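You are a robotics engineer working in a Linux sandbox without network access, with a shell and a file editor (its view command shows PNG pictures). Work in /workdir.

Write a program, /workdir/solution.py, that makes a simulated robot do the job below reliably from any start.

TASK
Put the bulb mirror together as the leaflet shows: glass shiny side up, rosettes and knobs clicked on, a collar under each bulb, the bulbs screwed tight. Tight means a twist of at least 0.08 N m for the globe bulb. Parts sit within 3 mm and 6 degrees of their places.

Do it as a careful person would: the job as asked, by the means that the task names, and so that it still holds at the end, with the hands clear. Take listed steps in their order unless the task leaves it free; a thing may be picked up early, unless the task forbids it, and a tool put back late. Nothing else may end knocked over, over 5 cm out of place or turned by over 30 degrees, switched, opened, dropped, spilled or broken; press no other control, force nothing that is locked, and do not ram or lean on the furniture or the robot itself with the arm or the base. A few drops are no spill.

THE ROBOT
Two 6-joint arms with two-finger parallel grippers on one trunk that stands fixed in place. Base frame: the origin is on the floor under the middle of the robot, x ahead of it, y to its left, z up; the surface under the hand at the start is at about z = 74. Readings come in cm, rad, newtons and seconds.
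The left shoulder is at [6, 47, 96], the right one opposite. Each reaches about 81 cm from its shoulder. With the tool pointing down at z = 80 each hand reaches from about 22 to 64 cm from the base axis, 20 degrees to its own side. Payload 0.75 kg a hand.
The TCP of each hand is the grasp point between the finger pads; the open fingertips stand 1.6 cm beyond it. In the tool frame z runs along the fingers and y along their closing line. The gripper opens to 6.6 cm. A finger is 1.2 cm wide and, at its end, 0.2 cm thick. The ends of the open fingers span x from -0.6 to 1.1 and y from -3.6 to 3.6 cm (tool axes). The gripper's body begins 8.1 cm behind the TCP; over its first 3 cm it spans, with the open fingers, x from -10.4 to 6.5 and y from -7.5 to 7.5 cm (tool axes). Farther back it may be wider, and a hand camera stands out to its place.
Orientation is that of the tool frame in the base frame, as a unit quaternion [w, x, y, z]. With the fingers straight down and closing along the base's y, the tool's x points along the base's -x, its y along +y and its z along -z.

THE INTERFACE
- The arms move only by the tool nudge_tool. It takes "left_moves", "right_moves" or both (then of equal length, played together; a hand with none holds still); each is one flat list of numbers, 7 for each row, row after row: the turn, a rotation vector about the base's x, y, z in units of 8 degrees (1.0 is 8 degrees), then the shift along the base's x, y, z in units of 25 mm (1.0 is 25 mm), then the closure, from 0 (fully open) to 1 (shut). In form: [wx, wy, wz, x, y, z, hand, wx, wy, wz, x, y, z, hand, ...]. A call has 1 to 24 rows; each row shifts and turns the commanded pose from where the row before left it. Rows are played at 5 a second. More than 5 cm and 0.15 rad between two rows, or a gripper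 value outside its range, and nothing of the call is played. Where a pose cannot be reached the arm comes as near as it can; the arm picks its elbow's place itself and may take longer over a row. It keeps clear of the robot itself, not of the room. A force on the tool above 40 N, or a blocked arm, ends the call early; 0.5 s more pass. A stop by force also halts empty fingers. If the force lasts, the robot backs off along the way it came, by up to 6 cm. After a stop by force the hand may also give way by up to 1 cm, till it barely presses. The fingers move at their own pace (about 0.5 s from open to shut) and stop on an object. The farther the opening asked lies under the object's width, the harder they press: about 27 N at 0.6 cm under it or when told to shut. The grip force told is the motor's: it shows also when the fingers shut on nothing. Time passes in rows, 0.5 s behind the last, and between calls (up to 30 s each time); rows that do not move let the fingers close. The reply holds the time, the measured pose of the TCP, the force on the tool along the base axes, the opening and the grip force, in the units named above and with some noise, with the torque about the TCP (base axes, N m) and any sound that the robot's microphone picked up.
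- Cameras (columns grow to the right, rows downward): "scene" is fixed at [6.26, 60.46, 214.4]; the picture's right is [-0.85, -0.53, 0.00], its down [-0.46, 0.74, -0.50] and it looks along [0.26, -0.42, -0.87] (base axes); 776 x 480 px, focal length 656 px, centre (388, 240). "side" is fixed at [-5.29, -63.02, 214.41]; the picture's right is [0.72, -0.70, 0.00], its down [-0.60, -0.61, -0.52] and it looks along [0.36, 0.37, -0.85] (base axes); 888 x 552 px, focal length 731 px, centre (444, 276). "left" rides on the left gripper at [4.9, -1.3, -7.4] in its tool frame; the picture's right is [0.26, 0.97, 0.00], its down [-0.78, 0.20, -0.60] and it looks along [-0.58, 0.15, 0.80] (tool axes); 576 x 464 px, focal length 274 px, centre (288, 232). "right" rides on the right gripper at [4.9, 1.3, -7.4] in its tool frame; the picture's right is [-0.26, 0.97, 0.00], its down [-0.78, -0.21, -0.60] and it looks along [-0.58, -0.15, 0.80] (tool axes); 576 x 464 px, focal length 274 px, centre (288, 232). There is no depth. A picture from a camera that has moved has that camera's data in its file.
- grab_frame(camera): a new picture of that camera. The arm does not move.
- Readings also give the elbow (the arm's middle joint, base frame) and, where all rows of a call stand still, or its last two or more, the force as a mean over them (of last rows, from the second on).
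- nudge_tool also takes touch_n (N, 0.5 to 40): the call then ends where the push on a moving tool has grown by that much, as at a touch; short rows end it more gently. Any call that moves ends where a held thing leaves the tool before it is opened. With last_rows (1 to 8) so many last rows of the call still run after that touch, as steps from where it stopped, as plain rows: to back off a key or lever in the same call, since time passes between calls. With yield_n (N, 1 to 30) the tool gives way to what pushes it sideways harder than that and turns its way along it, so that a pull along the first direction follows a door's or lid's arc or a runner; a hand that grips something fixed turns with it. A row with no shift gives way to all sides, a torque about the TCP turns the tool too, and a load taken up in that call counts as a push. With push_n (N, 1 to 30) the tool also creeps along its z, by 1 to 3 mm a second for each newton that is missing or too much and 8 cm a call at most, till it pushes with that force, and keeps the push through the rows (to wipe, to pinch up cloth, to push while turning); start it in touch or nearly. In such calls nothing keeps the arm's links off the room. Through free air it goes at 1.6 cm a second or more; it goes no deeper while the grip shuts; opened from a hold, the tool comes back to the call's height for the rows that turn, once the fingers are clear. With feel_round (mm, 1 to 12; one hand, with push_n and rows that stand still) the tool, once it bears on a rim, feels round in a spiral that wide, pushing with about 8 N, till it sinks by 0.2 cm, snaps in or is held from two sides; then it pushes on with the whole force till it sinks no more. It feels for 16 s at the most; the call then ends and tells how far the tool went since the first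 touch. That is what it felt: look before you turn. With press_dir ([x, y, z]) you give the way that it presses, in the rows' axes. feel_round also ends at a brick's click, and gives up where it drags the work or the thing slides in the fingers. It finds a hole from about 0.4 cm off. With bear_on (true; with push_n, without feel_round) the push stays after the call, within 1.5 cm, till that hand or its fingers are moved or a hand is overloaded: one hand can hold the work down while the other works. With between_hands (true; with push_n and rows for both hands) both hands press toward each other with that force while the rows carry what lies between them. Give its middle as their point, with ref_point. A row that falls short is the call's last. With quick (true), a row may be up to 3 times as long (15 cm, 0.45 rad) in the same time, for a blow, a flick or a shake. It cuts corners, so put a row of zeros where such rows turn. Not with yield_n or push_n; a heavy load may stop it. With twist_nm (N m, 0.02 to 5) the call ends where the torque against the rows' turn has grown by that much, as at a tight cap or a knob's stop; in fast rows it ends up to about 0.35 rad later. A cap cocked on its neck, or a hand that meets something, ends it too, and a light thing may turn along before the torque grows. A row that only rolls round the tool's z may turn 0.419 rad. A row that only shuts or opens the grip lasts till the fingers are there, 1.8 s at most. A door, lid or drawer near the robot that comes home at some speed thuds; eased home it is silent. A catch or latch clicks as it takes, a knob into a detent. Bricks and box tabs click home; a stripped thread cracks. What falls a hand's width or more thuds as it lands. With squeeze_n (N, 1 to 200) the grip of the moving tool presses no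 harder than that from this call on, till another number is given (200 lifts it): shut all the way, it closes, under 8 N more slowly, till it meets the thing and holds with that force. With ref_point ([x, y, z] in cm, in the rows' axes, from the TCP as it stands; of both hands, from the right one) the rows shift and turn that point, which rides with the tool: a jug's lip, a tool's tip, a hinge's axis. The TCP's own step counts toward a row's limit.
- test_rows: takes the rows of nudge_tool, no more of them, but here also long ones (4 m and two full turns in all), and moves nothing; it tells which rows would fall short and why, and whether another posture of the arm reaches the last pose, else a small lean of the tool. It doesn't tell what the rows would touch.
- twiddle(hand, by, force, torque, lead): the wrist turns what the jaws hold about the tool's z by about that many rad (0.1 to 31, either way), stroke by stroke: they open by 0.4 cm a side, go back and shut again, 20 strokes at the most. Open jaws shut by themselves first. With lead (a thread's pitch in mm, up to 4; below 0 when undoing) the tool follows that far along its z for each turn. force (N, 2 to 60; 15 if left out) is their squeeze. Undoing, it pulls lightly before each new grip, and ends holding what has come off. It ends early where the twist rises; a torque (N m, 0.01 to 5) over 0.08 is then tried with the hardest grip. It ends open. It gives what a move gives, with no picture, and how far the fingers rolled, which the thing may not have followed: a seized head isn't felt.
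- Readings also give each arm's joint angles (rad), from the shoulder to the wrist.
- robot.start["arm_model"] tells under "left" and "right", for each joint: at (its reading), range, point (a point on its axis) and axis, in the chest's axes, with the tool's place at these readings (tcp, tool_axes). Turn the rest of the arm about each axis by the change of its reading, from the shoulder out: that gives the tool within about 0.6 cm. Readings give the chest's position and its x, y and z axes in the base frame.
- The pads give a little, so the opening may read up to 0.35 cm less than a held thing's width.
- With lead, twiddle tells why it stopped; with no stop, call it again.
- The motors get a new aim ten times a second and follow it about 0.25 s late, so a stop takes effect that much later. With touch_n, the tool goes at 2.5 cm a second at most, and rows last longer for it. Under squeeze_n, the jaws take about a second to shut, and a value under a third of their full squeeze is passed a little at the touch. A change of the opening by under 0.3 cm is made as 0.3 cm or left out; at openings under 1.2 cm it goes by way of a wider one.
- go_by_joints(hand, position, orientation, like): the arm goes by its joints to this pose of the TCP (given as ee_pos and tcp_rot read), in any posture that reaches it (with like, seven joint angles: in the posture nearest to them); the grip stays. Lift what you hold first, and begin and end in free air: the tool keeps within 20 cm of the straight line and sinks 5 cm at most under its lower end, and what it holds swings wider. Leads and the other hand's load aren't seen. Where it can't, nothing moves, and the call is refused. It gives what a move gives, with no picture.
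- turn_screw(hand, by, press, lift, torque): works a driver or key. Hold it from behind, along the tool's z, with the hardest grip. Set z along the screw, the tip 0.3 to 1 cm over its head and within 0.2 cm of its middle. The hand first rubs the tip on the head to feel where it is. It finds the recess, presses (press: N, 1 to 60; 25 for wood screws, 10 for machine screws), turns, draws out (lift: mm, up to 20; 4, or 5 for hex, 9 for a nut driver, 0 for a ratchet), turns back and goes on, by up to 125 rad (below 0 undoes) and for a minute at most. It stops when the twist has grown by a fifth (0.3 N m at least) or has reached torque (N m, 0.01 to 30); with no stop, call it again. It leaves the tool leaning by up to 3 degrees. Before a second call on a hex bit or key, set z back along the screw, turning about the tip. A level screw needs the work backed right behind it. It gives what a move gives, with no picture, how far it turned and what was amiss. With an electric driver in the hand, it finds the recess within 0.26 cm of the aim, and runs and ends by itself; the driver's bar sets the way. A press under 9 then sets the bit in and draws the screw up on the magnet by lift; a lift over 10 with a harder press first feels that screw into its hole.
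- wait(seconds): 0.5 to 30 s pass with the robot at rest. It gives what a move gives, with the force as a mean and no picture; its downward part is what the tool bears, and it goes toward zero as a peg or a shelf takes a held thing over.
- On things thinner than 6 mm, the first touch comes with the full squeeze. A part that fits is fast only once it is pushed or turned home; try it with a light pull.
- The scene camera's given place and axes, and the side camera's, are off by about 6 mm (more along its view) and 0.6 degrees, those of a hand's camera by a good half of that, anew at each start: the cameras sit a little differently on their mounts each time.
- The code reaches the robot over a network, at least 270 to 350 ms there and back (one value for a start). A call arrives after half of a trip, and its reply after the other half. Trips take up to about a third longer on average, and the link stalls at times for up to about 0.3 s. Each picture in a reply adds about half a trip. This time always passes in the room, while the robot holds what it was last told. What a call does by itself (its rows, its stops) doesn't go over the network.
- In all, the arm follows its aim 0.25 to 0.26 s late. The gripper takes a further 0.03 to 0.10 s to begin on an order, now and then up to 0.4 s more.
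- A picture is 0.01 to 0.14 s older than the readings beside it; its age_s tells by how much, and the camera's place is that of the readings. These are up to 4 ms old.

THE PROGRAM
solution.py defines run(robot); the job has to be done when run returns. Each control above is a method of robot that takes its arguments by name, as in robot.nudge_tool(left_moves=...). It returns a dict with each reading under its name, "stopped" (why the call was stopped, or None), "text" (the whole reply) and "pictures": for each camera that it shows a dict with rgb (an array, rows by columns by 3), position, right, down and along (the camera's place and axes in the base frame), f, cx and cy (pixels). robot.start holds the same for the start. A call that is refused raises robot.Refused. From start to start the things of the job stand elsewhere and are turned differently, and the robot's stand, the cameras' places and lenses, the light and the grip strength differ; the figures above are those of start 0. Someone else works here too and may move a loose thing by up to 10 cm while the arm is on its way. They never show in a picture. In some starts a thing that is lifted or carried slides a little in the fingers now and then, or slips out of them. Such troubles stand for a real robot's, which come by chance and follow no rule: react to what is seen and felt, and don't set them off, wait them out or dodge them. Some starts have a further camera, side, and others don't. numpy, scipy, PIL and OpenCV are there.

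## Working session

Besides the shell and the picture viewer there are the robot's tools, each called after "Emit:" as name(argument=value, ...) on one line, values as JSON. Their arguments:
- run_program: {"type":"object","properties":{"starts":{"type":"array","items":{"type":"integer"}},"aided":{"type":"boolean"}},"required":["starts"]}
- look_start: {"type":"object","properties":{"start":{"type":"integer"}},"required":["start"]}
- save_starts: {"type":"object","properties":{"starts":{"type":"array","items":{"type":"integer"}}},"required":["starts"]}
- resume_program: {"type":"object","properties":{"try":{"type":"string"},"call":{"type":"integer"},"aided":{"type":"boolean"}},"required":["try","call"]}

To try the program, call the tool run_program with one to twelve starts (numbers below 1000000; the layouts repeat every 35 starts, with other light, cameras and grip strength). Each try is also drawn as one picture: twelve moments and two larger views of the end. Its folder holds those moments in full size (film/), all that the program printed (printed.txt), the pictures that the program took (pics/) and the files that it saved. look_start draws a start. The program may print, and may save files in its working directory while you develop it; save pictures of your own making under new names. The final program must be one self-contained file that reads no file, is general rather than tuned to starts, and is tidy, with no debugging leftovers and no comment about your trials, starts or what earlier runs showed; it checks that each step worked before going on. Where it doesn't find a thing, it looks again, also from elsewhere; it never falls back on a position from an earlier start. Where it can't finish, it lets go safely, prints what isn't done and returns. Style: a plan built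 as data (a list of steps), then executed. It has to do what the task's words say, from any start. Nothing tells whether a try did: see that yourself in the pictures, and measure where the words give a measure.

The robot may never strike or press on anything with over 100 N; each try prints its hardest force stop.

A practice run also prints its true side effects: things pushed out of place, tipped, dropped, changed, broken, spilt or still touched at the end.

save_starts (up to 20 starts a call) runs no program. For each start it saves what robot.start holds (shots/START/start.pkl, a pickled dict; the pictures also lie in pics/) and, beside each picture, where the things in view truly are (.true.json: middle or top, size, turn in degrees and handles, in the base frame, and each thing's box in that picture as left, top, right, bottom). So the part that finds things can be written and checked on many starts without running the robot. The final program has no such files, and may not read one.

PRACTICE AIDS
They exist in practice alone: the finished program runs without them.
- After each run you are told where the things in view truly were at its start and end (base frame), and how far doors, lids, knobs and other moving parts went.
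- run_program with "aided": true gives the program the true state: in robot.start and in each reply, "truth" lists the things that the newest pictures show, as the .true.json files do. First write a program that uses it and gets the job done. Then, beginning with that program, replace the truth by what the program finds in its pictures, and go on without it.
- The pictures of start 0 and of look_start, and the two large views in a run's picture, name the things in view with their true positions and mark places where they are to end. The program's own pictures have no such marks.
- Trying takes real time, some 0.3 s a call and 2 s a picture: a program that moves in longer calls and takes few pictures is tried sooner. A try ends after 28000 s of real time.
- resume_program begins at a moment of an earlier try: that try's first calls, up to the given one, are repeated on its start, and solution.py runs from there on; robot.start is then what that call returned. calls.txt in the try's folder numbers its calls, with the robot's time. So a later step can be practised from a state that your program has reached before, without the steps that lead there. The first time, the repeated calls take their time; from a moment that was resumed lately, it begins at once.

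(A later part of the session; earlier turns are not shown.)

```bash
cd /workdir/dev/src; cat c_vision.py d_eyes.py
```

```text
# ---------------------------------------------------------------- pictures and outlines

FINGER = np.array([(.83, 0, 1.6), (-.14, 0, 1.6), (.83, .2, 1.6), (-.14, .2, 1.6), (1.68, 2.0, -2.5),
                   (1.9, .4, -3.7), (-2.5, .67, -5.0), (-2.5, 2.0, -5.0)])
FINGER_ROOT = box((-2.6, 3.0), (.4, 3.3), (-4.0, -6.6))


def finger_solids(width):
    """Both fingers as convex solids in the tool's frame."""
    return [(shape + (0, width / 2, 0)) * (1, side, 1) for side in (1, -1) for shape in (FINGER, FINGER_ROOT)]


def disc(radius):
    reach = np.arange(-int(radius + .01), int(radius + .01) + 1)
    return (np.hypot(*np.meshgrid(reach, reach)) < radius + .3).astype(np.uint8)


class View:
    """A picture, with the pose of the camera that took it (x right, y down, z along)."""

    def __init__(self, picture):
        self.rgb = np.asarray(picture["rgb"])
        self.height, self.width = self.rgb.shape[:2]
        self.f, self.centre = picture["f"], np.array([picture["cx"], picture["cy"]]) - .5
        axes = np.column_stack([picture["right"], picture["down"], picture["along"]])
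        self.told = Pose(picture["position"], Rotation.from_matrix(axes).as_matrix())
        self.pose = self.told
        self.tool = None
        self.hidden = np.zeros((self.height, self.width), bool)
        self.colour = cv2.GaussianBlur(self.rgb.astype(np.float32), (0, 0), .7)
        self.white = self.colour.min(2)
        red, green, blue = cv2.split(self.colour)
        yellow, warm = (green - blue) / (green + blue + 12), (red - green) / (red + green + 12)
        redness = warm / np.maximum(yellow, .05)
        gleam = ramp(green, 215, 245) * ramp(yellow, .03, .07)
        self.rich = 400 * np.maximum(yellow, .5 * gleam - .1)
        self.shades = {"white": self.white * ramp(yellow, .16, .06) * ramp(warm, .16, .06),
                       "gold": 160 * np.maximum(ramp(yellow, .17, .36), gleam) * ramp(redness, .62, .42),
                       "orange": 160 * ramp(yellow, .16, .32) * ramp(redness, .24, .36),
                       "wood": 160 * ramp(yellow, .04, .1) * ramp(warm, .03, .08),
                       "brown": 160 * ramp(warm, .06, .18) * ramp(redness, .45, .65)}

    def project(self, points, pose=None):
        """Pixels and depths of points."""
        pose = pose or self.pose
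        local = (np.asarray(points) - pose.p) @ pose.R
        return local[..., :2] / np.maximum(local[..., 2:], .3) * self.f + self.centre, local[..., 2]

    def ray(self, pixel):
        return unit(self.pose.R @ np.append((np.asarray(pixel) - self.centre) / self.f, 1))

    def on_level(self, pixel, z):
        ray = self.ray(pixel)
        return self.pose.p + ray * (z - self.pose.p[2]) / min(ray[2], -1e-3)

    def paint(self, canvas, points, value=1, pose=None):
        pixels, depth = self.project(points, pose)
        if depth.max() > 1:
            hull = cv2.convexHull(np.clip(pixels, -4000, 4000).astype(np.float32))
            cv2.fillConvexPoly(canvas, (hull * 8).round().astype(np.int32), value, shift=3)

    def mask(self, solids, margin):
        """The pixels that these solids cover."""
        canvas = np.zeros((self.height, self.width), np.uint8)
        for solid in solids:
            self.paint(canvas, solid)
        return cv2.dilate(canvas, disc(margin)) > 0

    def hide(self, solids, margin=4):
        """Marks what these solids cover as not to be used."""
        self.hidden = self.hidden | self.mask(solids, margin)

    def without(self, solids, margin=3):
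        """The same picture, less what these solids cover."""
        view = copy.copy(self)
        view.hide(solids, margin)
        return view

    def usable(self, pixels, border=3):
        inside = np.all((pixels > border) & (pixels < np.array([self.width, self.height]) - 1 - border), axis=-1)
        at = np.where(inside[..., None], pixels, 0).round().astype(int)
        return inside & ~self.hidden[at[..., 1], at[..., 0]]

    def sample(self, image, pixels):
        shape = pixels.shape[:-1]
        flat = (pixels if pixels.ndim == 3 else pixels.reshape(1, -1, 2)).astype(np.float32)
        values = cv2.remap(image, flat[..., 0], flat[..., 1], cv2.INTER_LINEAR, borderMode=cv2.BORDER_REPLICATE)
        return values.reshape(shape + image.shape[2:])

    def from_above(self, image, z, xs, ys):
        """The picture spread over a level grid: rows follow xs and columns ys."""
        grid = np.stack([*np.meshgrid(xs, ys, indexing="ij"), np.full((len(xs), len(ys)), z)], -1)
        pixels, depth = self.project(grid)
        return self.sample(image, pixels), self.usable(pixels) & (depth > 1)


def outline(view, camera, solids, holes=(), step=3.0):
    """Points along the outline of a union of convex solids and of holes: place, pixel and normal to the dark side."""
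    hulls = []
    for index, solid in enumerate([*solids, *holes]):
        pixels, depth = view.project(solid, camera)
        if depth.min() > 2 and np.all(pixels.max(0) > 0) and np.all(pixels.min(0) < (view.width, view.height)):
            order = cv2.convexHull(pixels.astype(np.float32), returnPoints=False)[:, 0]
            corners = pixels[order]
            sides = np.roll(corners, -1, 0) - corners
            lengths = np.linalg.norm(sides, axis=1) + 1e-6
            normals = np.column_stack([sides[:, 1], -sides[:, 0]]) / lengths[:, None]
            hulls.append((index >= len(solids), solid[order], depth[order], corners, lengths, normals))
    found = [np.zeros((0, 7))]
    for hull in hulls:
        is_hole, points, depth, corners, lengths, normals = hull
        marks = np.concatenate([[0], np.cumsum(lengths)])
        along = np.arange(min(step, marks[-1]) / 2, marks[-1], min(step, marks[-1] / 12))
        i = np.searchsorted(marks, along) - 1
        j, share = (i + 1) % len(points), (along - marks[i]) / lengths[i]
        pixels = corners[i] + (corners[j] - corners[i]) * share[:, None]
        share = share * depth[i] / (share * depth[i] + (1 - share) * depth[j])
        keep = view.usable(pixels)
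        for other in hulls:
            near = np.all(other[3].min(0) < corners.max(0) + 2) and np.all(other[3].max(0) > corners.min(0) - 2)
            if near and other is not hull and not is_hole and not other[0]:
                keep &= ((pixels + 2 * normals[i]) @ other[5].T - (other[3] * other[5]).sum(1)).max(1) > 0
        found.append(np.column_stack([points[i] + (points[j] - points[i]) * share[:, None], pixels,
                                      normals[i] * (-1 if is_hole else 1)])[keep])
    found = np.vstack(found)
    return found[:, :3], found[:, 3:5], found[:, 5:]


def find_edges(view, image, pixels, normals, reach, cap=None):
    """How far along each normal the image falls most steeply, and by how much; cap limits it above its outer end."""
    steps = np.arange(-reach - 1.5, reach + 1.51, .5)
    profile = view.sample(image, pixels[:, None] + normals[:, None] * steps[:, None])
    if cap:
        profile = np.minimum(profile, profile[:, -1:] + cap)
    fall, steps = profile[:, :-4] - profile[:, 4:], steps[2:-2]
    if fall.ndim == 3:
        fall = np.linalg.norm(fall, axis=2)
    best = (fall * np.exp(-.5 * (steps / reach) ** 2)).argmax(1).clip(1, len(steps) - 2)
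    a, b, c = (fall[np.arange(len(best)), best + k] for k in (-1, 0, 1))
    return steps[best] + .5 * np.clip((a - c) / (2 * (a - 2 * b + c) - 1e-6), -1, 1), b


def pixel_rates(view, camera, points, normals):
    """How far each pixel moves along its normal when its point moves, per cm along the base axes."""
    local = (points - camera.p) @ camera.R
    rates = np.column_stack([normals, -(normals * local[:, :2]).sum(1) / local[:, 2]]) * view.f / local[:, 2:]
    return rates @ camera.R.T


@dataclass
class Fit:
    step: np.ndarray
    information: np.ndarray
    share: float
    count: int


def fit_pose(edges, spread, reaches, step=None, contrast=12.0, pixels_per_reach=1.0):
    """Finds the step (shift and turn) that brings a model onto the edges in pictures.

    edges(step, reach) gives, for points on the model's outline, their rates of moving with the step,
    how far off the edge lies, its strength and perhaps how much it counts in the share of edges that are found.
    spread is the covariance of the step beforehand.
    """
    step = np.zeros(len(spread)) if step is None else step
    prior = np.linalg.inv(spread)
    for reach in reaches:
        rates, offsets, strength, *counts = edges(step, reach)
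        strong = strength > contrast
        if strong.sum() < 8:
            return Fit(step, np.zeros_like(prior), 0.0, 0)
        rates, offsets = rates[strong], offsets[strong]
        change, scale = np.zeros(len(step)), max(.45, reach * pixels_per_reach / 5)
        for width in (3 * scale, 2 * scale, scale, scale, scale):
            weights = 1 / (1 + ((offsets - rates @ change) / width) ** 2) / (1.5 * scale) ** 2
            information = rates.T @ (rates * weights[:, None])
            change = np.linalg.solve(information + prior, rates.T @ (weights * offsets) - prior @ step)
        step = step + change
    good, counts = abs(offsets - rates @ change) < 1.0, counts[0] if counts else np.ones(len(strong))
    return Fit(step, information, counts[strong][good].sum() / counts.sum(), int(good.sum()))


def camera_edges(view, image, camera, model):
    """The edges function for moving a camera; model(camera) gives the outline that it should see."""
    def edges(step, reach):
        moved = camera.moved(step)
        points, pixels, normals = model(moved)
        if not len(points):
            return np.zeros((0, 6)), np.zeros(0), np.zeros(0)
        rates = -pixel_rates(view, moved, points, normals)
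        return np.hstack([rates, np.cross(points - moved.p, rates)]), *find_edges(view, image, pixels, normals, reach)
    return edges


def frame_solids():
    """The frame's white sockets, their holes and its seats, in the frame's own axes."""
    sockets = [lathe([(SOCKET_R, PLATE_Z), (SOCKET_R, SOCKET_Z)], at) for at in SOCKETS]
    holes = [ring(.7, SOCKET_Z - .14, at) for at in SOCKETS]
    whole, wall = (7.3, 10.52), (9.64, 10.52)
    blocks = [box(whole, whole, (PLATE_Z, SEAT_Z)), box(wall, whole, (SEAT_Z, WALL_Z)), box(whole, wall, (SEAT_Z, WALL_Z))]
    seats = [[block * (a, b, 1) + (GLASS_U, 0, 0) for block in blocks] for a, b in CORNERS]
    return sockets, holes, seats


SOCKET_SOLIDS, SOCKET_HOLES, SEAT_SOLIDS = frame_solids()
FRAME_MARKS = [[socket] for socket in SOCKET_SOLIDS] + SEAT_SOLIDS


def band_pass(image, fine, coarse):
    return cv2.GaussianBlur(image, (0, 0), fine) - cv2.GaussianBlur(image, (0, 0), coarse)


def find_frame(view):
    """The likeliest x, y and turn of the frame in a picture, best first, by its pattern of sockets and seats."""
    cell = .3
    xs, ys = np.arange(10, 90, cell), np.arange(-55, 55, cell)
    top, seen = view.from_above(view.white, SEAT_Z, xs, ys)
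    spots = cv2.morphologyEx(top, cv2.MORPH_TOPHAT, disc(2.7 / cell))
    spots = (ramp(spots, 15, 70) * seen).astype(np.float32)
    us, vs = np.arange(-16, 16, cell), np.arange(-20, 20, cell)
    grid = np.stack(np.meshgrid(us, vs, indexing="ij"), -1)
    found = []
    for turn in np.arange(-20, 21, 2) * DEG:
        local = grid @ rot_z(turn)[:2, :2]
        u, v = local[..., 0], abs(local[..., 1])
        marks = (abs(abs(u - GLASS_U) - 8.9) < 1.7) & (abs(v - 8.9) < 1.7)
        for at in SOCKETS[::2]:
            marks |= np.hypot(u - at[0], v - at[1]) < 1.4
        plate = (abs(u) < PLATE_HALF[0] - 1) & (v < PLATE_HALF[1] - 1)
        pattern = cv2.GaussianBlur(((marks - .2) * plate).astype(np.float32), (0, 0), 1.5)
        scores = cv2.matchTemplate(spots, pattern, cv2.TM_CCORR)
        peaks = np.argwhere(scores >= cv2.dilate(scores, np.ones((25, 25))))
        found += [(scores[i, j], np.array([xs[i] - us[0], ys[j] - vs[0], turn])) for i, j in peaks]
    places = []
    for _, place in sorted(found, key=lambda entry: -entry[0]):
        if len(places) < 3 and all(norm(place[:2] - other[:2]) > 4 for other in places):
            places.append(place)
    return places


def catch_frame(view, camera, spread, reach):
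    """A first step for a camera (in the frame's axes) whose pose is only roughly known."""
    shades = band_pass(view.white, 1.5, 7) * ~view.hidden
    margin = int(reach) + 40
    shades = np.pad(shades, margin)
    points, choices = [], []
    for solids in FRAME_MARKS:
        point = np.vstack(solids).mean(0)
        pixel, depth = view.project(point, camera)
        if depth < 5 or not view.usable(pixel):
            continue
        canvas = np.zeros((view.height, view.width), np.float32)
        for solid in solids:
            view.paint(canvas, solid, 1.0, camera)
        x, y = pixel.round().astype(int) + margin
        half = int(min(38, 4 * view.f / depth))
        pattern = band_pass(np.pad(canvas, margin)[y - half:y + half + 1, x - half:x + half + 1], 1.5, 7)
        span = half + int(reach)
        scores = cv2.matchTemplate(shades[y - span:y + span + 1, x - span:x + span + 1], pattern, cv2.TM_CCOEFF_NORMED)
        peaks = np.argwhere((scores >= cv2.dilate(scores, np.ones((9, 9)))) & (scores > .4))
        peaks = sorted(peaks, key=lambda at: -scores[tuple(at)])[:6]
        if peaks:
            points.append(point)
            choices.append(pixel + np.array(peaks)[:, ::-1] - int(reach))
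    if len(points) < 3:
        return None
    points, prior = np.array(points), np.linalg.inv(spread)

    def solve(pairs, step):
        at, wanted = points[[i for i, _ in pairs]], np.array([pixel for _, pixel in pairs])
        for _ in range(2):
            moved = camera.moved(step)
            both, normals = np.repeat(at, 2, 0), np.tile(np.eye(2), (len(at), 1))
            rates = -pixel_rates(view, moved, both, normals)
            rates = np.hstack([rates, np.cross(both - moved.p, rates)]) / 1.5
            miss = (wanted - view.project(at, moved)[0]).ravel() / 1.5
            step = step + np.linalg.solve(rates.T @ rates + prior, rates.T @ miss - prior @ step)
        return step

    def agreeing(step, within):
        pixels = view.project(points, camera.moved(step))[0]
        nearest = [options[np.linalg.norm(options - pixel, axis=1).argmin()] for options, pixel in zip(choices, pixels)]
        return [(i, nearest[i]) for i in range(len(points)) if norm(nearest[i] - pixels[i]) < within]

    best = (0.0, None)
    for i, j in itertools.combinations(range(len(points)), 2):
        if norm(points[i] - points[j]) < 15:
            continue
        for a, b in itertools.product(choices[i][:2], choices[j][:2]):
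            step = solve([(i, a), (j, b)], np.zeros(6))
            for within in (9, 5):
                pairs = agreeing(step, within)
                step = solve(pairs, step) if pairs else step
            score = len(agreeing(step, 3.5)) - .05 * step @ prior @ step
            if score > best[0]:
                best = (score, step)
    return best[1] if best[0] > 2.4 else None


def finger_outline(view, camera, width):
    """The straight edges of the two fingers, in the tool's frame."""
    points, normals = [], []
    for side in (1, -1):
        corners = (FINGER + (0, width / 2, 0)) * (1, side, 1)
        for a, b, count in ((1, 6, 30), (0, 1, 8), (4, 2, 20)):
            along = corners[a] + (corners[b] - corners[a]) * np.linspace(.15, .85, count)[:, None]
            ends = view.project(along[[0, -1]], camera)[0]
            way = unit(ends[1] - ends[0]) * side
            points.append(along)
            normals.append(np.tile([way[1], -way[0]], (count, 1)))
    points = np.vstack(points)
    return points, view.project(points, camera)[0], np.vstack(normals)


# ---------------------------------------------------------------- calibration

FRAME_SPREAD = np.array([2.0, 2.0, 2 * DEG])
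ARM_SPREAD = np.array([*np.array([1, 1, 1, 3, 2, 3]) * DEG, *np.array([.06, .12, .4]) * DEG,
                       .3, .3, .3, *[.4 * DEG] * 3, .35, .35, .5, *[.4 * DEG] * 3])
PICTURE_SPREAD = np.diag(np.array([.025, .025, .025, .001, .001, .001]) ** 2)


class Eyes:
    """Takes pictures and keeps a Kalman estimate of the frame's place and of both arms' errors."""

    def __init__(self, robot, arms):
        self.robot, self.arms = robot, arms
        self.state = np.zeros(45)
        self.spread = np.diag(np.concatenate([FRAME_SPREAD, ARM_SPREAD, ARM_SPREAD]) ** 2)
        self.slots = {"left": slice(3, 24), "right": slice(24, 45)}
        self.mounts = {name: arm.reading.inverse() @ View(robot.start["pictures"][name]).told
                       for name, arm in arms.items()}

    @property
    def frame(self):
        return self.frame_at(self.state)

    @staticmethod
    def frame_at(state):
        return Pose((state[0], state[1], 0), rot_z(state[2]))

    def mount(self, name, state=None):
        return self.mounts[name].moved((self.state if state is None else state)[self.slots[name]][15:])

    def guess_frame(self, place):
        """Forgets where the frame was, and takes it to be at about this x, y and turn."""
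        self.state[:3], self.spread[:3], self.spread[:, :3] = place, 0, 0
        self.spread[:3, :3] = np.diag(FRAME_SPREAD ** 2)

    def doubt_frame(self, shift):
        self.spread[:3, :3] += np.diag([shift, shift, shift / 15]) ** 2

    def rates(self, predict, indices):
        pose = predict(self.state)
        rates = np.zeros((6, len(self.state)))
        for i in indices:
            state = self.state.copy()
            state[i] += 1e-4
            rates[:, i] = pose.step_to(predict(state)) / 1e-4
        return rates

    def update(self, predict, indices, seen, noise):
        """Takes in that predict(state) was seen at a pose, with this covariance."""
        before = self.state
        for _ in range(2):
            rates = self.rates(predict, indices)
            gain = self.spread @ rates.T @ np.linalg.inv(rates @ self.spread @ rates.T + noise)
            self.state = before + gain @ (predict(self.state).step_to(seen) + rates @ (self.state - before))
        self.spread = self.spread - gain @ rates @ self.spread
        self.spread = (self.spread + self.spread.T) / 2
        for name, arm in self.arms.items():
            arm.errors = self.state[self.slots[name]]

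    def measured(self, fit, start, spread):
        """The pose and covariance that the edges alone give, with the prior taken out again."""
        information = fit.information + np.linalg.inv(spread) * 1e-3
        noise = np.linalg.inv(information)
        return start.moved(fit.step + noise @ np.linalg.solve(spread, fit.step) * .999), noise

    def calibrate_mount(self, arm, views):
        """Finds how the camera sits on the hand from the fingers' edges; views are (view, opening) pairs."""
        indices = range(self.slots[arm.name].start + 15, self.slots[arm.name].stop)
        start, spread = self.mount(arm.name), self.spread[np.ix_(indices, indices)]

        def edges_of(step, reach):
            parts = [camera_edges(view, view.colour.max(2), start,
                                  lambda camera: finger_outline(view, camera, width))(step, reach)
                     for view, width in views]
            return [np.concatenate(column) for column in zip(*parts)]

        fits = [fit_pose(edges_of, spread, (14, 10, 6, 4, 3, 2, 2), np.array([x, y, 0, 0, 0, 0]), 15)
                for x in (0, -.45, .45) for y in (0, -.45, .45)]
        fit = max(fits, key=lambda f: f.share)
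        if fit.share > .6:
            seen, noise = self.measured(fit, start, spread)
            self.update(lambda state: self.mount(arm.name, state), indices, seen,
                        noise + np.diag([.03, .02, .04, .002, .002, .002]) ** 2)
        return fit.share > .6

    def grab(self, camera):
        return View(self.robot.grab_frame(camera=camera)["pictures"][camera])

    def look(self, arm, landmarks=None):
        """A picture of a hand's camera, posed in the true world, and corrected by the marks that landmarks(view) gives."""
        view = self.grab(arm.name)
        name, slot, q = arm.name, self.slots[arm.name], arm.joints.copy()
        drift = arm.forward(q).inverse() @ view.told @ self.mounts[name].inverse()

        def predict(state):
            return self.frame_at(state).inverse() @ arm.true_pose(q, state[slot]) @ drift @ self.mount(name, state)

        def place(camera):
            view.pose = self.frame @ camera
            view.tool = view.pose @ self.mount(name).inverse()

        place(predict(self.state))
        view.hide([view.tool(solid) for solid in finger_solids(arm.width)])
        camera = landmarks and self.register(*landmarks(view), predict, [0, 1, 2, *range(slot.start, slot.stop)])
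        if camera:
            place(camera)
        view.registered = bool(camera)
        return view

    def register(self, view, solids, holes, predict, indices):
        """Fits a picture to the frame's marks and learns from it; gives the camera's pose in the frame's axes, or None."""
        start, rates = predict(self.state), self.rates(predict, indices)
        spread = rates @ self.spread @ rates.T + PICTURE_SPREAD
        edges = camera_edges(view, view.shades["white"], start, lambda camera: outline(view, camera, solids, holes))
        slopes = edges(np.zeros(6), 2)[0]
        if len(slopes) < 40:
            return None
        doubt = np.sqrt(np.einsum("ij,jk,ik->i", slopes, spread, slopes)).mean()
        step = np.zeros(6) if doubt < 4 else catch_frame(view, start, spread, np.clip(4 * doubt, 15, 70))
        if step is None:
            return None
        fit = fit_pose(edges, spread, (6, 4, 3, 2, 2), step)
        if fit.share < .62 or fit.count < 30:
            return None
        seen, noise = self.measured(fit, start, spread)
        self.update(predict, indices, seen, noise + PICTURE_SPREAD)
        return start.moved(fit.step)
```

```bash
cd /workdir/dev/src; cat c_vision2.py e_table.py
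```

```text
# ---------------------------------------------------------------- finding parts

PART_CONTRAST = 18


def roundness(views, kind, centres):
    """How much the pictures look like a part of this kind at each of these centres, from 0 to 1."""
    angles = np.linspace(0, 2 * np.pi, 12, endpoint=False)
    total, weight = np.zeros(len(centres)), np.full(len(centres), .4)
    for view in views:
        pixels, depth = view.project(centres)
        seen = view.usable(pixels) & (depth > 5) & (depth < 45)
        if not seen.any():
            continue
        offset = (pixels[seen] - view.centre) / view.f
        slant = np.sqrt(1 + (offset ** 2).sum(1))[:, None, None]
        around = np.column_stack([np.cos(angles), np.sin(angles)])[None]
        spokes = (around + offset[:, None] * (around * offset[:, None]).sum(2, keepdims=True) / (1 + slant)) \
            * (kind.ball * view.f / depth[seen])[:, None, None]
        inner, outer = (pixels[seen, None] + spokes * share for share in (.72, 1.3))
        usable = view.usable(inner) & view.usable(outer)
        fall = view.sample(view.shades[kind.shade], inner) - view.sample(view.shades[kind.shade], outer)
        total[seen] += (np.clip(fall / 70, -.5, 1) * usable).mean(1)
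        weight[seen] += usable.mean(1)
    return total / weight


def near_rim(view, part):
    """The stretch of a part's top rim that runs across it in the picture: places, pixels and normals."""
    points = part.pose(part.kind.rim)
    pixels = view.project(points)[0]
    along = np.roll(pixels, -1, 0) - np.roll(pixels, 1, 0)
    normals = np.column_stack([along[:, 1], -along[:, 0]]) / (np.linalg.norm(along, axis=1, keepdims=True) + 1e-6)
    feet = part.pose(part.kind.rim * (1, 1, 0))
    facing = ((feet - part.pose.p) * (view.pose.p - feet)).sum(1) > 0
    keep = facing & (abs(((view.project(feet)[0] - pixels) * normals).sum(1)) > 2.5) & view.usable(pixels)
    return points[keep], pixels[keep], normals[keep]


def part_edges(view, part, slide, reach, by_shade):
    """Points on a part's outline and rim, their normals, how far off their edges lie, and how strong those are.

    With by_shade only edges at which the part's shade ends count; without, any change of colour does at close reach.
    """
    span = max(1.5, reach * view.f / view.project(part.centre)[1])
    points, pixels, normals = outline(view, view.pose, part.solids)
    if not len(points):
        return points, normals, *np.zeros((3, 0))
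    pixels = pixels + normals * slide[2] + slide[:2]
    image = view.shades["white"] if part.kind.shade == "white" else view.rich
    offsets, strength = find_edges(view, image, pixels, normals, span, cap=90)
    if reach < .2:
        offsets += find_edges(view, view.colour, pixels + normals * offsets[:, None], normals, 1)[0]
    if reach < .4 and not by_shade:
        offsets, strength = np.where(strength > PART_CONTRAST, (offsets, strength),
                                     find_edges(view, view.colour, pixels, normals, span))
    found = [(points, normals, np.ones(len(points)), offsets, strength)]
    if reach < .4 and len(part.kind.rim):
        points, pixels, normals = near_rim(view, part)
        if len(points):
            found.append((points, normals, np.zeros(len(points)),
                          *find_edges(view, view.colour, pixels + slide[:2], normals, span)))
    return [np.concatenate(column) for column in zip(*found)]


def fit_part(views, guess, shift=.6, tilt=.3, reaches=(.55, .3, .2, .12, .08), spread=None, wobble=.1, by_shade=True):
    """Fits a part to the pictures, each of which may be off by about wobble. Reaches are in cm."""
    views = [view for view in views if in_sight(view, guess.centre)]
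    start = Pose(guess.centre, guess.pose.R)
    scales = [view.f / view.project(guess.centre)[1] for view in views]
    slides = [spread for scale in scales for spread in (wobble * scale, wobble * scale, .4)]
    covariance = np.diag(np.array([shift] * 3 + [tilt] * 3 + slides) ** 2)
    if spread is not None:
        covariance[:6, :6] = spread

    def part_after(step):
        pose = start.moved(step[:6])
        return part_at(guess.kind, pose.p, pose.R[:, 2])

    def edges(step, reach):
        part, found = part_after(step), [(np.zeros((0, len(step))), np.zeros(0), np.zeros(0), np.zeros(0))]
        for i, view in enumerate(views):
            points, normals, outer, offsets, strength = part_edges(view, part, step[6 + 3 * i:9 + 3 * i], reach, by_shade)
            rates, own = pixel_rates(view, view.pose, points, normals), np.zeros((len(points), 3 * len(views)))
            own[:, 3 * i:3 * i + 3] = np.column_stack([normals, outer])
            telling = np.where((points - part.centre) @ part.axis < -.8 * GLOBE_R, 2.5, 1)
            found.append((np.hstack([rates, np.cross(points - part.centre, rates), own]), offsets, strength, telling))
        return [np.concatenate(column) for column in zip(*found)]

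    fit = fit_pose(edges, covariance, reaches, contrast=PART_CONTRAST, pixels_per_reach=np.mean(scales or [1]))
    part = part_after(fit.step)
    part.match = fit.share * min(1, fit.count / 25) * (min(1, filling(views, part) / .6) if by_shade else 1)
    return part


def in_sight(view, point):
    pixel, depth = view.project(point)
    return 3 < depth < 50 and np.all(pixel > 0) and np.all(pixel < (view.width, view.height))


def filling(views, part):
    """The share of the part's inside that has its shade in the pictures."""
    points, values = part.pose(ring(.8 * part.kind.radius, part.kind.middle[2] * (1 if part.kind in (BULB, GLOBE) else 1.7))), []
    for view in views:
        pixels = view.project(points)[0]
        values += list(view.sample(view.shades[part.kind.shade], pixels)[view.usable(pixels)])
    return float(np.mean(ramp(np.array(values), 60, 130))) if values else 0.0


def bulb_axes(views, centre):
    """The likeliest axes of a lying bulb whose globe is here."""
    tilts = [t for t in np.arange(55, 116, 10) * DEG if centre[2] - GLOBE_Z * np.cos(t) > TABLE_Z - .3]
    azimuths = np.arange(0, 360, 8) * DEG
    axes = np.array([[level(a) * np.sin(t) + UP * np.cos(t) for a in azimuths] for t in tilts or [np.pi / 2]])
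    necks = centre - axes[:, :, None] * np.array([2.6, 3.0, 3.4, 4.0, 4.6])[:, None]
    score = np.zeros(axes.shape[:2])
    for view in (view for view in views if in_sight(view, centre)):
        rays = necks - view.pose.p
        beside = np.cross(rays, axes[:, :, None])
        beside *= np.array([2.2, 1.9, 1.6, 1.3, 1.3])[:, None] / np.linalg.norm(beside, axis=-1, keepdims=True)
        clear = np.linalg.norm(np.cross(rays, centre - view.pose.p), axis=-1) / np.linalg.norm(rays, axis=-1) > GLOBE_R
        middle, *sides = (view.project(points.reshape(-1, 5, 3))[0] for points in (necks, necks + beside, necks - beside))
        shade = view.shades["white"]
        inside = view.sample(shade, middle)
        fall = np.minimum(inside - sum(view.sample(shade, side) for side in sides) / 2 - 20, inside - (140, 140, 130, 105, 95))
        score += (np.clip(fall / 50, -1, 1) * view.usable(middle) * clear.reshape(-1, 5)).sum(1).reshape(score.shape)
    best = score.max(0)
    peaks = [i for i in np.argsort(-best) if best[i] >= best[np.arange(i - 3, i + 4) % len(best)].max()]
    return [axes[score[:, i].argmax(), i] for i in peaks[:3] if best[i] >= best.max() - 3]


def resting_heights(frame, points):
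    """For these places, the height of what a part would lie on, and that of an upright bulb's globe."""
    local = frame.inverse()(points)[..., :2]
    on_frame, on_glass = np.all(abs(local) < PLATE_HALF, -1), np.all(abs(local - (GLASS_U, 0)) < GLASS_HALF + 1, -1)
    return np.select([on_glass, on_frame], [WALL_Z, PLATE_Z], MAT_Z - .15), np.where(on_frame, BULB_SLOTS[0].home, MAT_Z) + GLOBE_Z


def settle_on(views, kind, centre, frame):
    """The best fit of a part near this centre."""
    if kind is not BULB:
        return fit_part(views, part_at(kind, centre), tilt=.02 if kind is STAND else .25)
    globe = fit_part(views, part_at(GLOBE, centre), shift=1.0, tilt=.01, reaches=(.6, .3))
    upright = globe.centre[2] > resting_heights(frame, globe.centre)[1] - 1.4
    return max((fit_part(views, part_at(kind, globe.centre, axis), shift=.3, tilt=.02 if upright else .2)
                for axis in ([UP] if upright else bulb_axes(views, globe.centre))), key=lambda part: part.match)


def find_parts(views, kind, frame, low, high, most=8):
    """The parts of a kind that the pictures show between two corners on the table, best match first."""
    cell = .4
    grid = np.stack(np.meshgrid(np.arange(low[0], high[0], cell), np.arange(low[1], high[1], cell), indexing="ij"), -1) @ np.eye(2, 3)
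    floor, upright = resting_heights(frame, grid)
    peaks = []
    for heights in (floor + GLOBE_R, upright) if kind is BULB else (floor + kind.middle[2],):
        centres = grid + UP * heights[..., None]
        votes = np.vstack([roundness(views, kind, rows.reshape(-1, 3)).reshape(rows.shape[:2])
                           for rows in np.array_split(centres, len(centres) // 60 + 1)]).astype(np.float32)
        tops = (votes >= cv2.dilate(votes, np.ones((7, 7)))) & (votes > .22)
        peaks += zip(votes[tops], centres[tops])
    parts = []
    for _, centre in sorted(peaks, key=lambda peak: -peak[0])[:2 * most + 2]:
        if all(norm(centre - part.centre) > kind.radius for part in parts if part.match > .6):
            parts.append(settle_on(views, kind, centre, frame))
    return distinct([part for part in parts if part.match > .3])


def distinct(parts):
    """Of parts that would overlap, keeps the one that matches best."""
    kept = []
    for part in sorted(parts, key=lambda part: -part.match):
        if all(norm(part.centre - other.centre) > .7 * (part.kind.radius + other.kind.radius) for other in kept):
            kept.append(part)
    return kept


def glass_edges(view, pose):
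    """Points along the edges of the glass that face the camera, with their pixels and normals; pose is at its middle."""
    along = np.arange(-GLASS_HALF + .6, GLASS_HALF - .5, .45)
    camera, points, ways = pose.inverse()(view.pose.p), [], []
    for quarter, face in itertools.product(range(4), (1, -1)):
        out, way = level(quarter * np.pi / 2), level((quarter + 1) * np.pi / 2)
        if camera @ out > GLASS_HALF + 2 or camera[2] * face > 0:
            points.append(out * GLASS_HALF + UP * face * GLASS_THICK / 2 + way * along[:, None])
            ways.append(np.tile(way, (len(along), 1)))
    points, ways = pose(np.vstack(points)), np.vstack(ways) @ pose.R.T
    (pixels, depth), ahead = view.project(points), view.project(points + .1 * ways)[0]
    normals = (ahead - pixels)[:, ::-1] * (1, -1) / (np.linalg.norm(ahead - pixels, axis=1, keepdims=True) + 1e-9)
    keep = view.usable(pixels) & (depth > 5)
    return points[keep], pixels[keep], normals[keep]


def fit_glass(views, guesses, spread, reaches=(6, 4, 2.5, 1.5, 1.5)):
    """The pose of the glass's middle that best fits the pictures, and the share of its edges found there."""
    def fitted(guess):
        def edges(step, reach):
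            pose, found = guess.moved(step), [(np.zeros((0, 6)), np.zeros(0), np.zeros(0))]
            for view in views:
                points, pixels, normals = glass_edges(view, pose)
                if len(points):
                    rates = pixel_rates(view, view.pose, points, normals)
                    found.append((np.hstack([rates, np.cross(points - pose.p, rates)]),
                                  *find_edges(view, view.colour, pixels, normals, reach)))
            return [np.concatenate(column) for column in zip(*found)]
        fit = fit_pose(edges, np.diag(np.array(spread) ** 2), reaches, contrast=14)
        return guess.moved(fit.step), fit.share * min(1, fit.count / 80)
    return max(map(fitted, guesses), key=lambda result: result[1])


def find_glass(views, low, high, z):
    """Poses at which a level glass with its top at this height would best fit the edges in the pictures."""
    cell = .2
    xs, ys = np.arange(low[0], high[0], cell), np.arange(low[1], high[1], cell)
    total, weight = np.zeros((2, len(xs), len(ys)), np.float32), np.full((len(xs), len(ys)), .7, np.float32)
    for view in views:
        top, seen = view.from_above(view.colour, z, xs, ys)
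        for axis in (0, 1):
            total[axis] += np.clip(np.linalg.norm(np.gradient(top, axis=axis), axis=2) / 15, 0, 1) * seen
        weight += seen
    slopes = [cv2.GaussianBlur(part / weight, (0, 0), .8) for part in total]
    grid = np.stack(np.meshgrid(*[np.arange(-13.6, 13.7, cell)] * 2, indexing="ij"), -1)
    found = []
    for turn in np.arange(-45, 45, 1.5) * DEG:
        local = abs(grid @ rot_z(turn)[:2, :2])
        sides = [(np.exp(-((local[..., i] - GLASS_HALF) / .25) ** 2) * (local[..., 1 - i] < GLASS_HALF)).astype(np.float32) for i in (0, 1)]
        scores = sum(cv2.matchTemplate(slope, side, cv2.TM_CCORR) for slope, side in zip(slopes, sides))
        i, j = np.unravel_index(scores.argmax(), scores.shape)
        found.append((scores[i, j], Pose((xs[i] + 13.6, ys[j] + 13.6, z - GLASS_THICK / 2), rot_z(turn))))
    return [pose for _, pose in sorted(found, key=lambda entry: -entry[0])[:3]]


# ---------------------------------------------------------------- the table and what is on it

CELL = .25
XS, YS = np.arange(10, 100, CELL), np.arange(-85, 85, CELL)
GRID = np.stack([*np.meshgrid(XS, YS, indexing="ij"), np.zeros((len(XS), len(YS)))], -1)
GAPS = np.array([0, .25, .5, .75, 1.0, 1.5, 2.25], np.float32)
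TRUNK_X, BIN_Z, LEAFLET_Z = 16.5, 83.0, 103.0
GLASS_BOX = box(*[(-GLASS_HALF, GLASS_HALF)] * 2, (-GLASS_THICK / 2, GLASS_THICK / 2))
GLASS_HOME = Pose((GLASS_U, 0, SEAT_Z + GLASS_THICK / 2))
FRAME_SOLIDS = [box(*[(-half, half) for half in PLATE_HALF], (TABLE_Z, PLATE_Z)), *SOCKET_SOLIDS, *sum(SEAT_SOLIDS, []),
                *(ring(.35, 79.6, at) for at in PINS), *(ring(.35, 78.3, at) for at in SHAFTS)]


def cells(points):
    return (points[..., :2] - (XS[0], YS[0])) / CELL


def stamp(heights, solid):
    """Raises a map of heights to the top of a convex solid."""
    at = cells(solid)[:, ::-1]
    low, high = np.maximum(np.floor(at.min(0)), 0).astype(int), np.maximum(at.max(0) + 2, 0).astype(int)
    patch = heights[low[1]:high[1], low[0]:high[0]]
    if patch.size:
        canvas, levels = np.zeros(patch.shape, np.float32), np.round(solid[:, 2] / .2)
        for layer in np.unique(levels):
            hull = cv2.convexHull((at[levels >= layer] - low).astype(np.float32))
            cv2.fillConvexPoly(canvas, (hull * 8).round().astype(np.int32), float(solid[levels == layer, 2].max()), shift=3)
        np.maximum(patch, canvas, out=patch)


class Ground:
    """A map of heights that tells how much room there is round points."""

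    def __init__(self, floor, solids):
        self.heights = floor.copy()
        for solid in solids:
            stamp(self.heights, solid)
        self.layers = np.stack([cv2.dilate(self.heights, disc(gap / CELL)) for gap in GAPS], -1)

    def around(self, points):
        """The greatest height within each of the gaps of these points."""
        at = np.clip(cells(points).round().astype(int), 0, np.array(self.heights.shape) - 1)
        return self.layers[at[..., 0], at[..., 1]]

    def room(self, points, weight=1.0):
        """The gap to the nearest thing, with gaps below the points multiplied by weight."""
        return np.minimum(GAPS, (points[..., 2:] - self.around(points)) * weight).max(-1)


def votes(views, shade, limit, z, blur):
    """For each cell, the share of the pictures in which it has a shade, and the number that show it."""
    total, weight = np.zeros((2, len(XS), len(YS)), np.float32)
    for view in views:
        top, seen = view.from_above(view.shades[shade], z, XS, YS)
        total, weight = total + (top > limit) * seen, weight + seen
    total, weight = (cv2.GaussianBlur(image, (0, 0), blur / CELL) for image in (total, weight))
    return total / (weight + .02), weight


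def find_mat(grey):
    """The corners of a mat, from a map that is 1 where the table is covered and -1 where it is bare."""
    reach, best = np.arange(-20, 20.1, CELL), (-np.inf, None)
    grid = np.stack(np.meshgrid(reach, reach, indexing="ij"), -1)
    for turn in np.arange(-20, 20.5) * DEG:
        pattern = ramp((abs(grid @ rot_z(turn)[:2, :2]) - MAT_HALF).max(-1), CELL / 2, -CELL / 2)
        scores = cv2.matchTemplate(grey.astype(np.float32), pattern.astype(np.float32), cv2.TM_CCORR)
        i, j = np.unravel_index(scores.argmax(), scores.shape)
        best = max(best, (scores[i, j], Pose((XS[i] - reach[0], YS[j] - reach[0], 0), rot_z(turn))), key=lambda entry: entry[0])
    return best[1](box(*[(-half, half) for half in MAT_HALF], (MAT_Z,)))


def map_floor(views, frame, covers):
    """The heights of what stays put: the table, the mats, the bins, the leaflet and the robot's trunk."""
    views = [view.without(covers) for view in views]
    floor = np.full(GRID.shape[:2], TABLE_Z, np.float32)
    u, v = np.moveaxis(frame.inverse()(GRID)[..., :2], -1, 0)
    share, count = votes(views, "wood", 80, MAT_Z, .2)
    grey = (1 - 2 * share) * np.minimum(count, 1) * (abs(u) < 22)
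    for side in (1, -1):
        stamp(floor, find_mat(np.where((side * v > PLATE_HALF[1]) & (side * v < 50), grey, -.2)))
    share, count = votes(views, "wood", 80, TABLE_Z + 1, .2)
    taken = (share < .25) & (count > 1.5) & (floor < MAT_Z - .1) & (u < 34) & (abs(v) < 64) \
        & ((u > 17.5) | (abs(v) > 45) & (u > -6))
    count, labels = cv2.connectedComponents(cv2.morphologyEx(taken.astype(np.uint8), cv2.MORPH_OPEN, disc(3)))
    for patch in (labels == label for label in range(1, count)):
        inside = cv2.dilate(patch.astype(np.uint8), disc(2))
        if patch.sum() * CELL ** 2 < 40:
            continue
        if abs(v[patch]).min() < 10:
            behind = u - np.polyval(np.polyfit(*front_edge(u[patch], v[patch]), 1), v)
            top = np.maximum.accumulate(inside, 0) * np.clip(TABLE_Z + 4 * (behind + 1), TABLE_Z, LEAFLET_Z)
        else:
            outward = slice(None, None, 1 if v[patch].mean() > 0 else -1)
            top = np.maximum.accumulate(inside[:, outward], 1)[:, outward] * BIN_Z
        floor = np.maximum(floor, top).astype(np.float32)
    floor[XS < TRUNK_X] = 110
    return floor


def front_edge(u, v):
    """Places across a patch, and where it begins at each."""
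    strips = np.linspace(-11, 11, 9)
    return strips, [u[abs(v - strip) < 2].min(initial=40) for strip in strips]


class Table:
    """What is known of the things: those lying about in the base frame, those on the mirror by their slots."""

    def __init__(self, eyes):
        self.eyes = eyes
        self.floor = None
        self.loose = []
        self.placed = {}
        self.loose_glass = self.rack = None
        self.glass_seated = False

    @property
    def glass(self):
        return self.eyes.frame @ GLASS_HOME if self.glass_seated else self.loose_glass

    def missing(self, kind):
        return [slot for slot in ALL_SLOTS if slot.kind is kind and slot not in self.placed]

    def mounted(self):
        """The parts on the mirror."""
        return [Part(slot.kind, Pose(self.eyes.frame((*slot.at, z)))) for slot, z in self.placed.items()]

    def solids(self, without=None):
        """Everything but the frame itself, less a part and whatever is at its place."""
        parts = [part for part in self.loose + self.mounted()
                 if without is None or part.kind is not without.kind or norm(part.centre - without.centre) > 1.5]
        glass = [] if self.glass is None else [self.glass(GLASS_BOX)]
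        return [solid for part in parts for solid in part.solids] + glass

    def at_rest(self, part):
        """A part that is seen nearly upright, set square onto what it stands on."""
        if angle_between(part.axis, UP) > 7 * DEG:
            return part
        heights = self.floor.copy()
        for solid in [self.eyes.frame(FRAME_SOLIDS[0])] + ([] if self.glass is None else [self.glass(GLASS_BOX)]):
            stamp(heights, solid)
        at = np.clip(cells(part.pose(ring(.3, 0, count=8))).round().astype(int), 0, np.array(heights.shape) - 1)
        floor = heights[at[:, 0], at[:, 1]].max()
        return Part(part.kind, Pose((*part.centre[:2], floor if abs(floor - part.pose.p[2]) < .7 else part.pose.p[2])), part.match)

    def assume_floor(self):
        """Until the table has been mapped, takes everything on it to be as high as it could be."""
        u, v = np.moveaxis(self.eyes.frame.inverse()(GRID)[..., :2], -1, 0)
        tall = (GRID[..., 0] < TRUNK_X) | (u > 19) & (abs(v) < 24)
        self.floor = np.where(tall, LEAFLET_Z, BIN_Z).astype(np.float32)

    def landmarks(self, view, held):
        """The picture less what covers the frame's white marks, and those marks and their holes in the frame's axes."""
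        frame = self.eyes.frame
        collars = [part for part in self.mounted() if part.kind is COLLAR]
        solids, holes, tops = sum(SEAT_SOLIDS, []), [], []
        for socket, hole, collar, bulb in zip(SOCKET_SOLIDS, SOCKET_HOLES, COLLAR_SLOTS, BULB_SLOTS):
            if self.placed.get(bulb) == TIGHT_Z:
                solids = solids + Part(BULB, Pose((*bulb.at, TIGHT_Z))).solids[:2]
            elif bulb not in self.placed:
                solids = solids + [ring(SOCKET_R, SOCKET_Z, bulb.at) if collar in self.placed else socket]
                holes.append(hole)
                tops.append(frame(ring(SOCKET_R, SOCKET_Z, bulb.at)))
        covers = [part for part in self.loose + self.mounted() + held
                  if part.kind is not COLLAR or all(norm(part.centre - other.centre) > .1 for other in collars)]
        covers = [solid for part in covers for solid in part.solids
                  if part.kind is not BULB or abs(part.pose.p[2] - TIGHT_Z) > 1e-6]
        masked = view.without(covers + ([] if self.glass is None else [self.glass(GLASS_BOX)]), 4)
        masked.hidden |= view.mask([part.solids[0] for part in collars], 3) & ~view.mask(tops, 2)
        return masked, solids, holes

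    def ground(self, without=None):
        rails = [] if self.rack is None else [self.rack(rail) for rail in RACK_RAILS]
        return Ground(self.floor, [self.eyes.frame(solid) for solid in FRAME_SOLIDS] + rails + self.solids(without))
```

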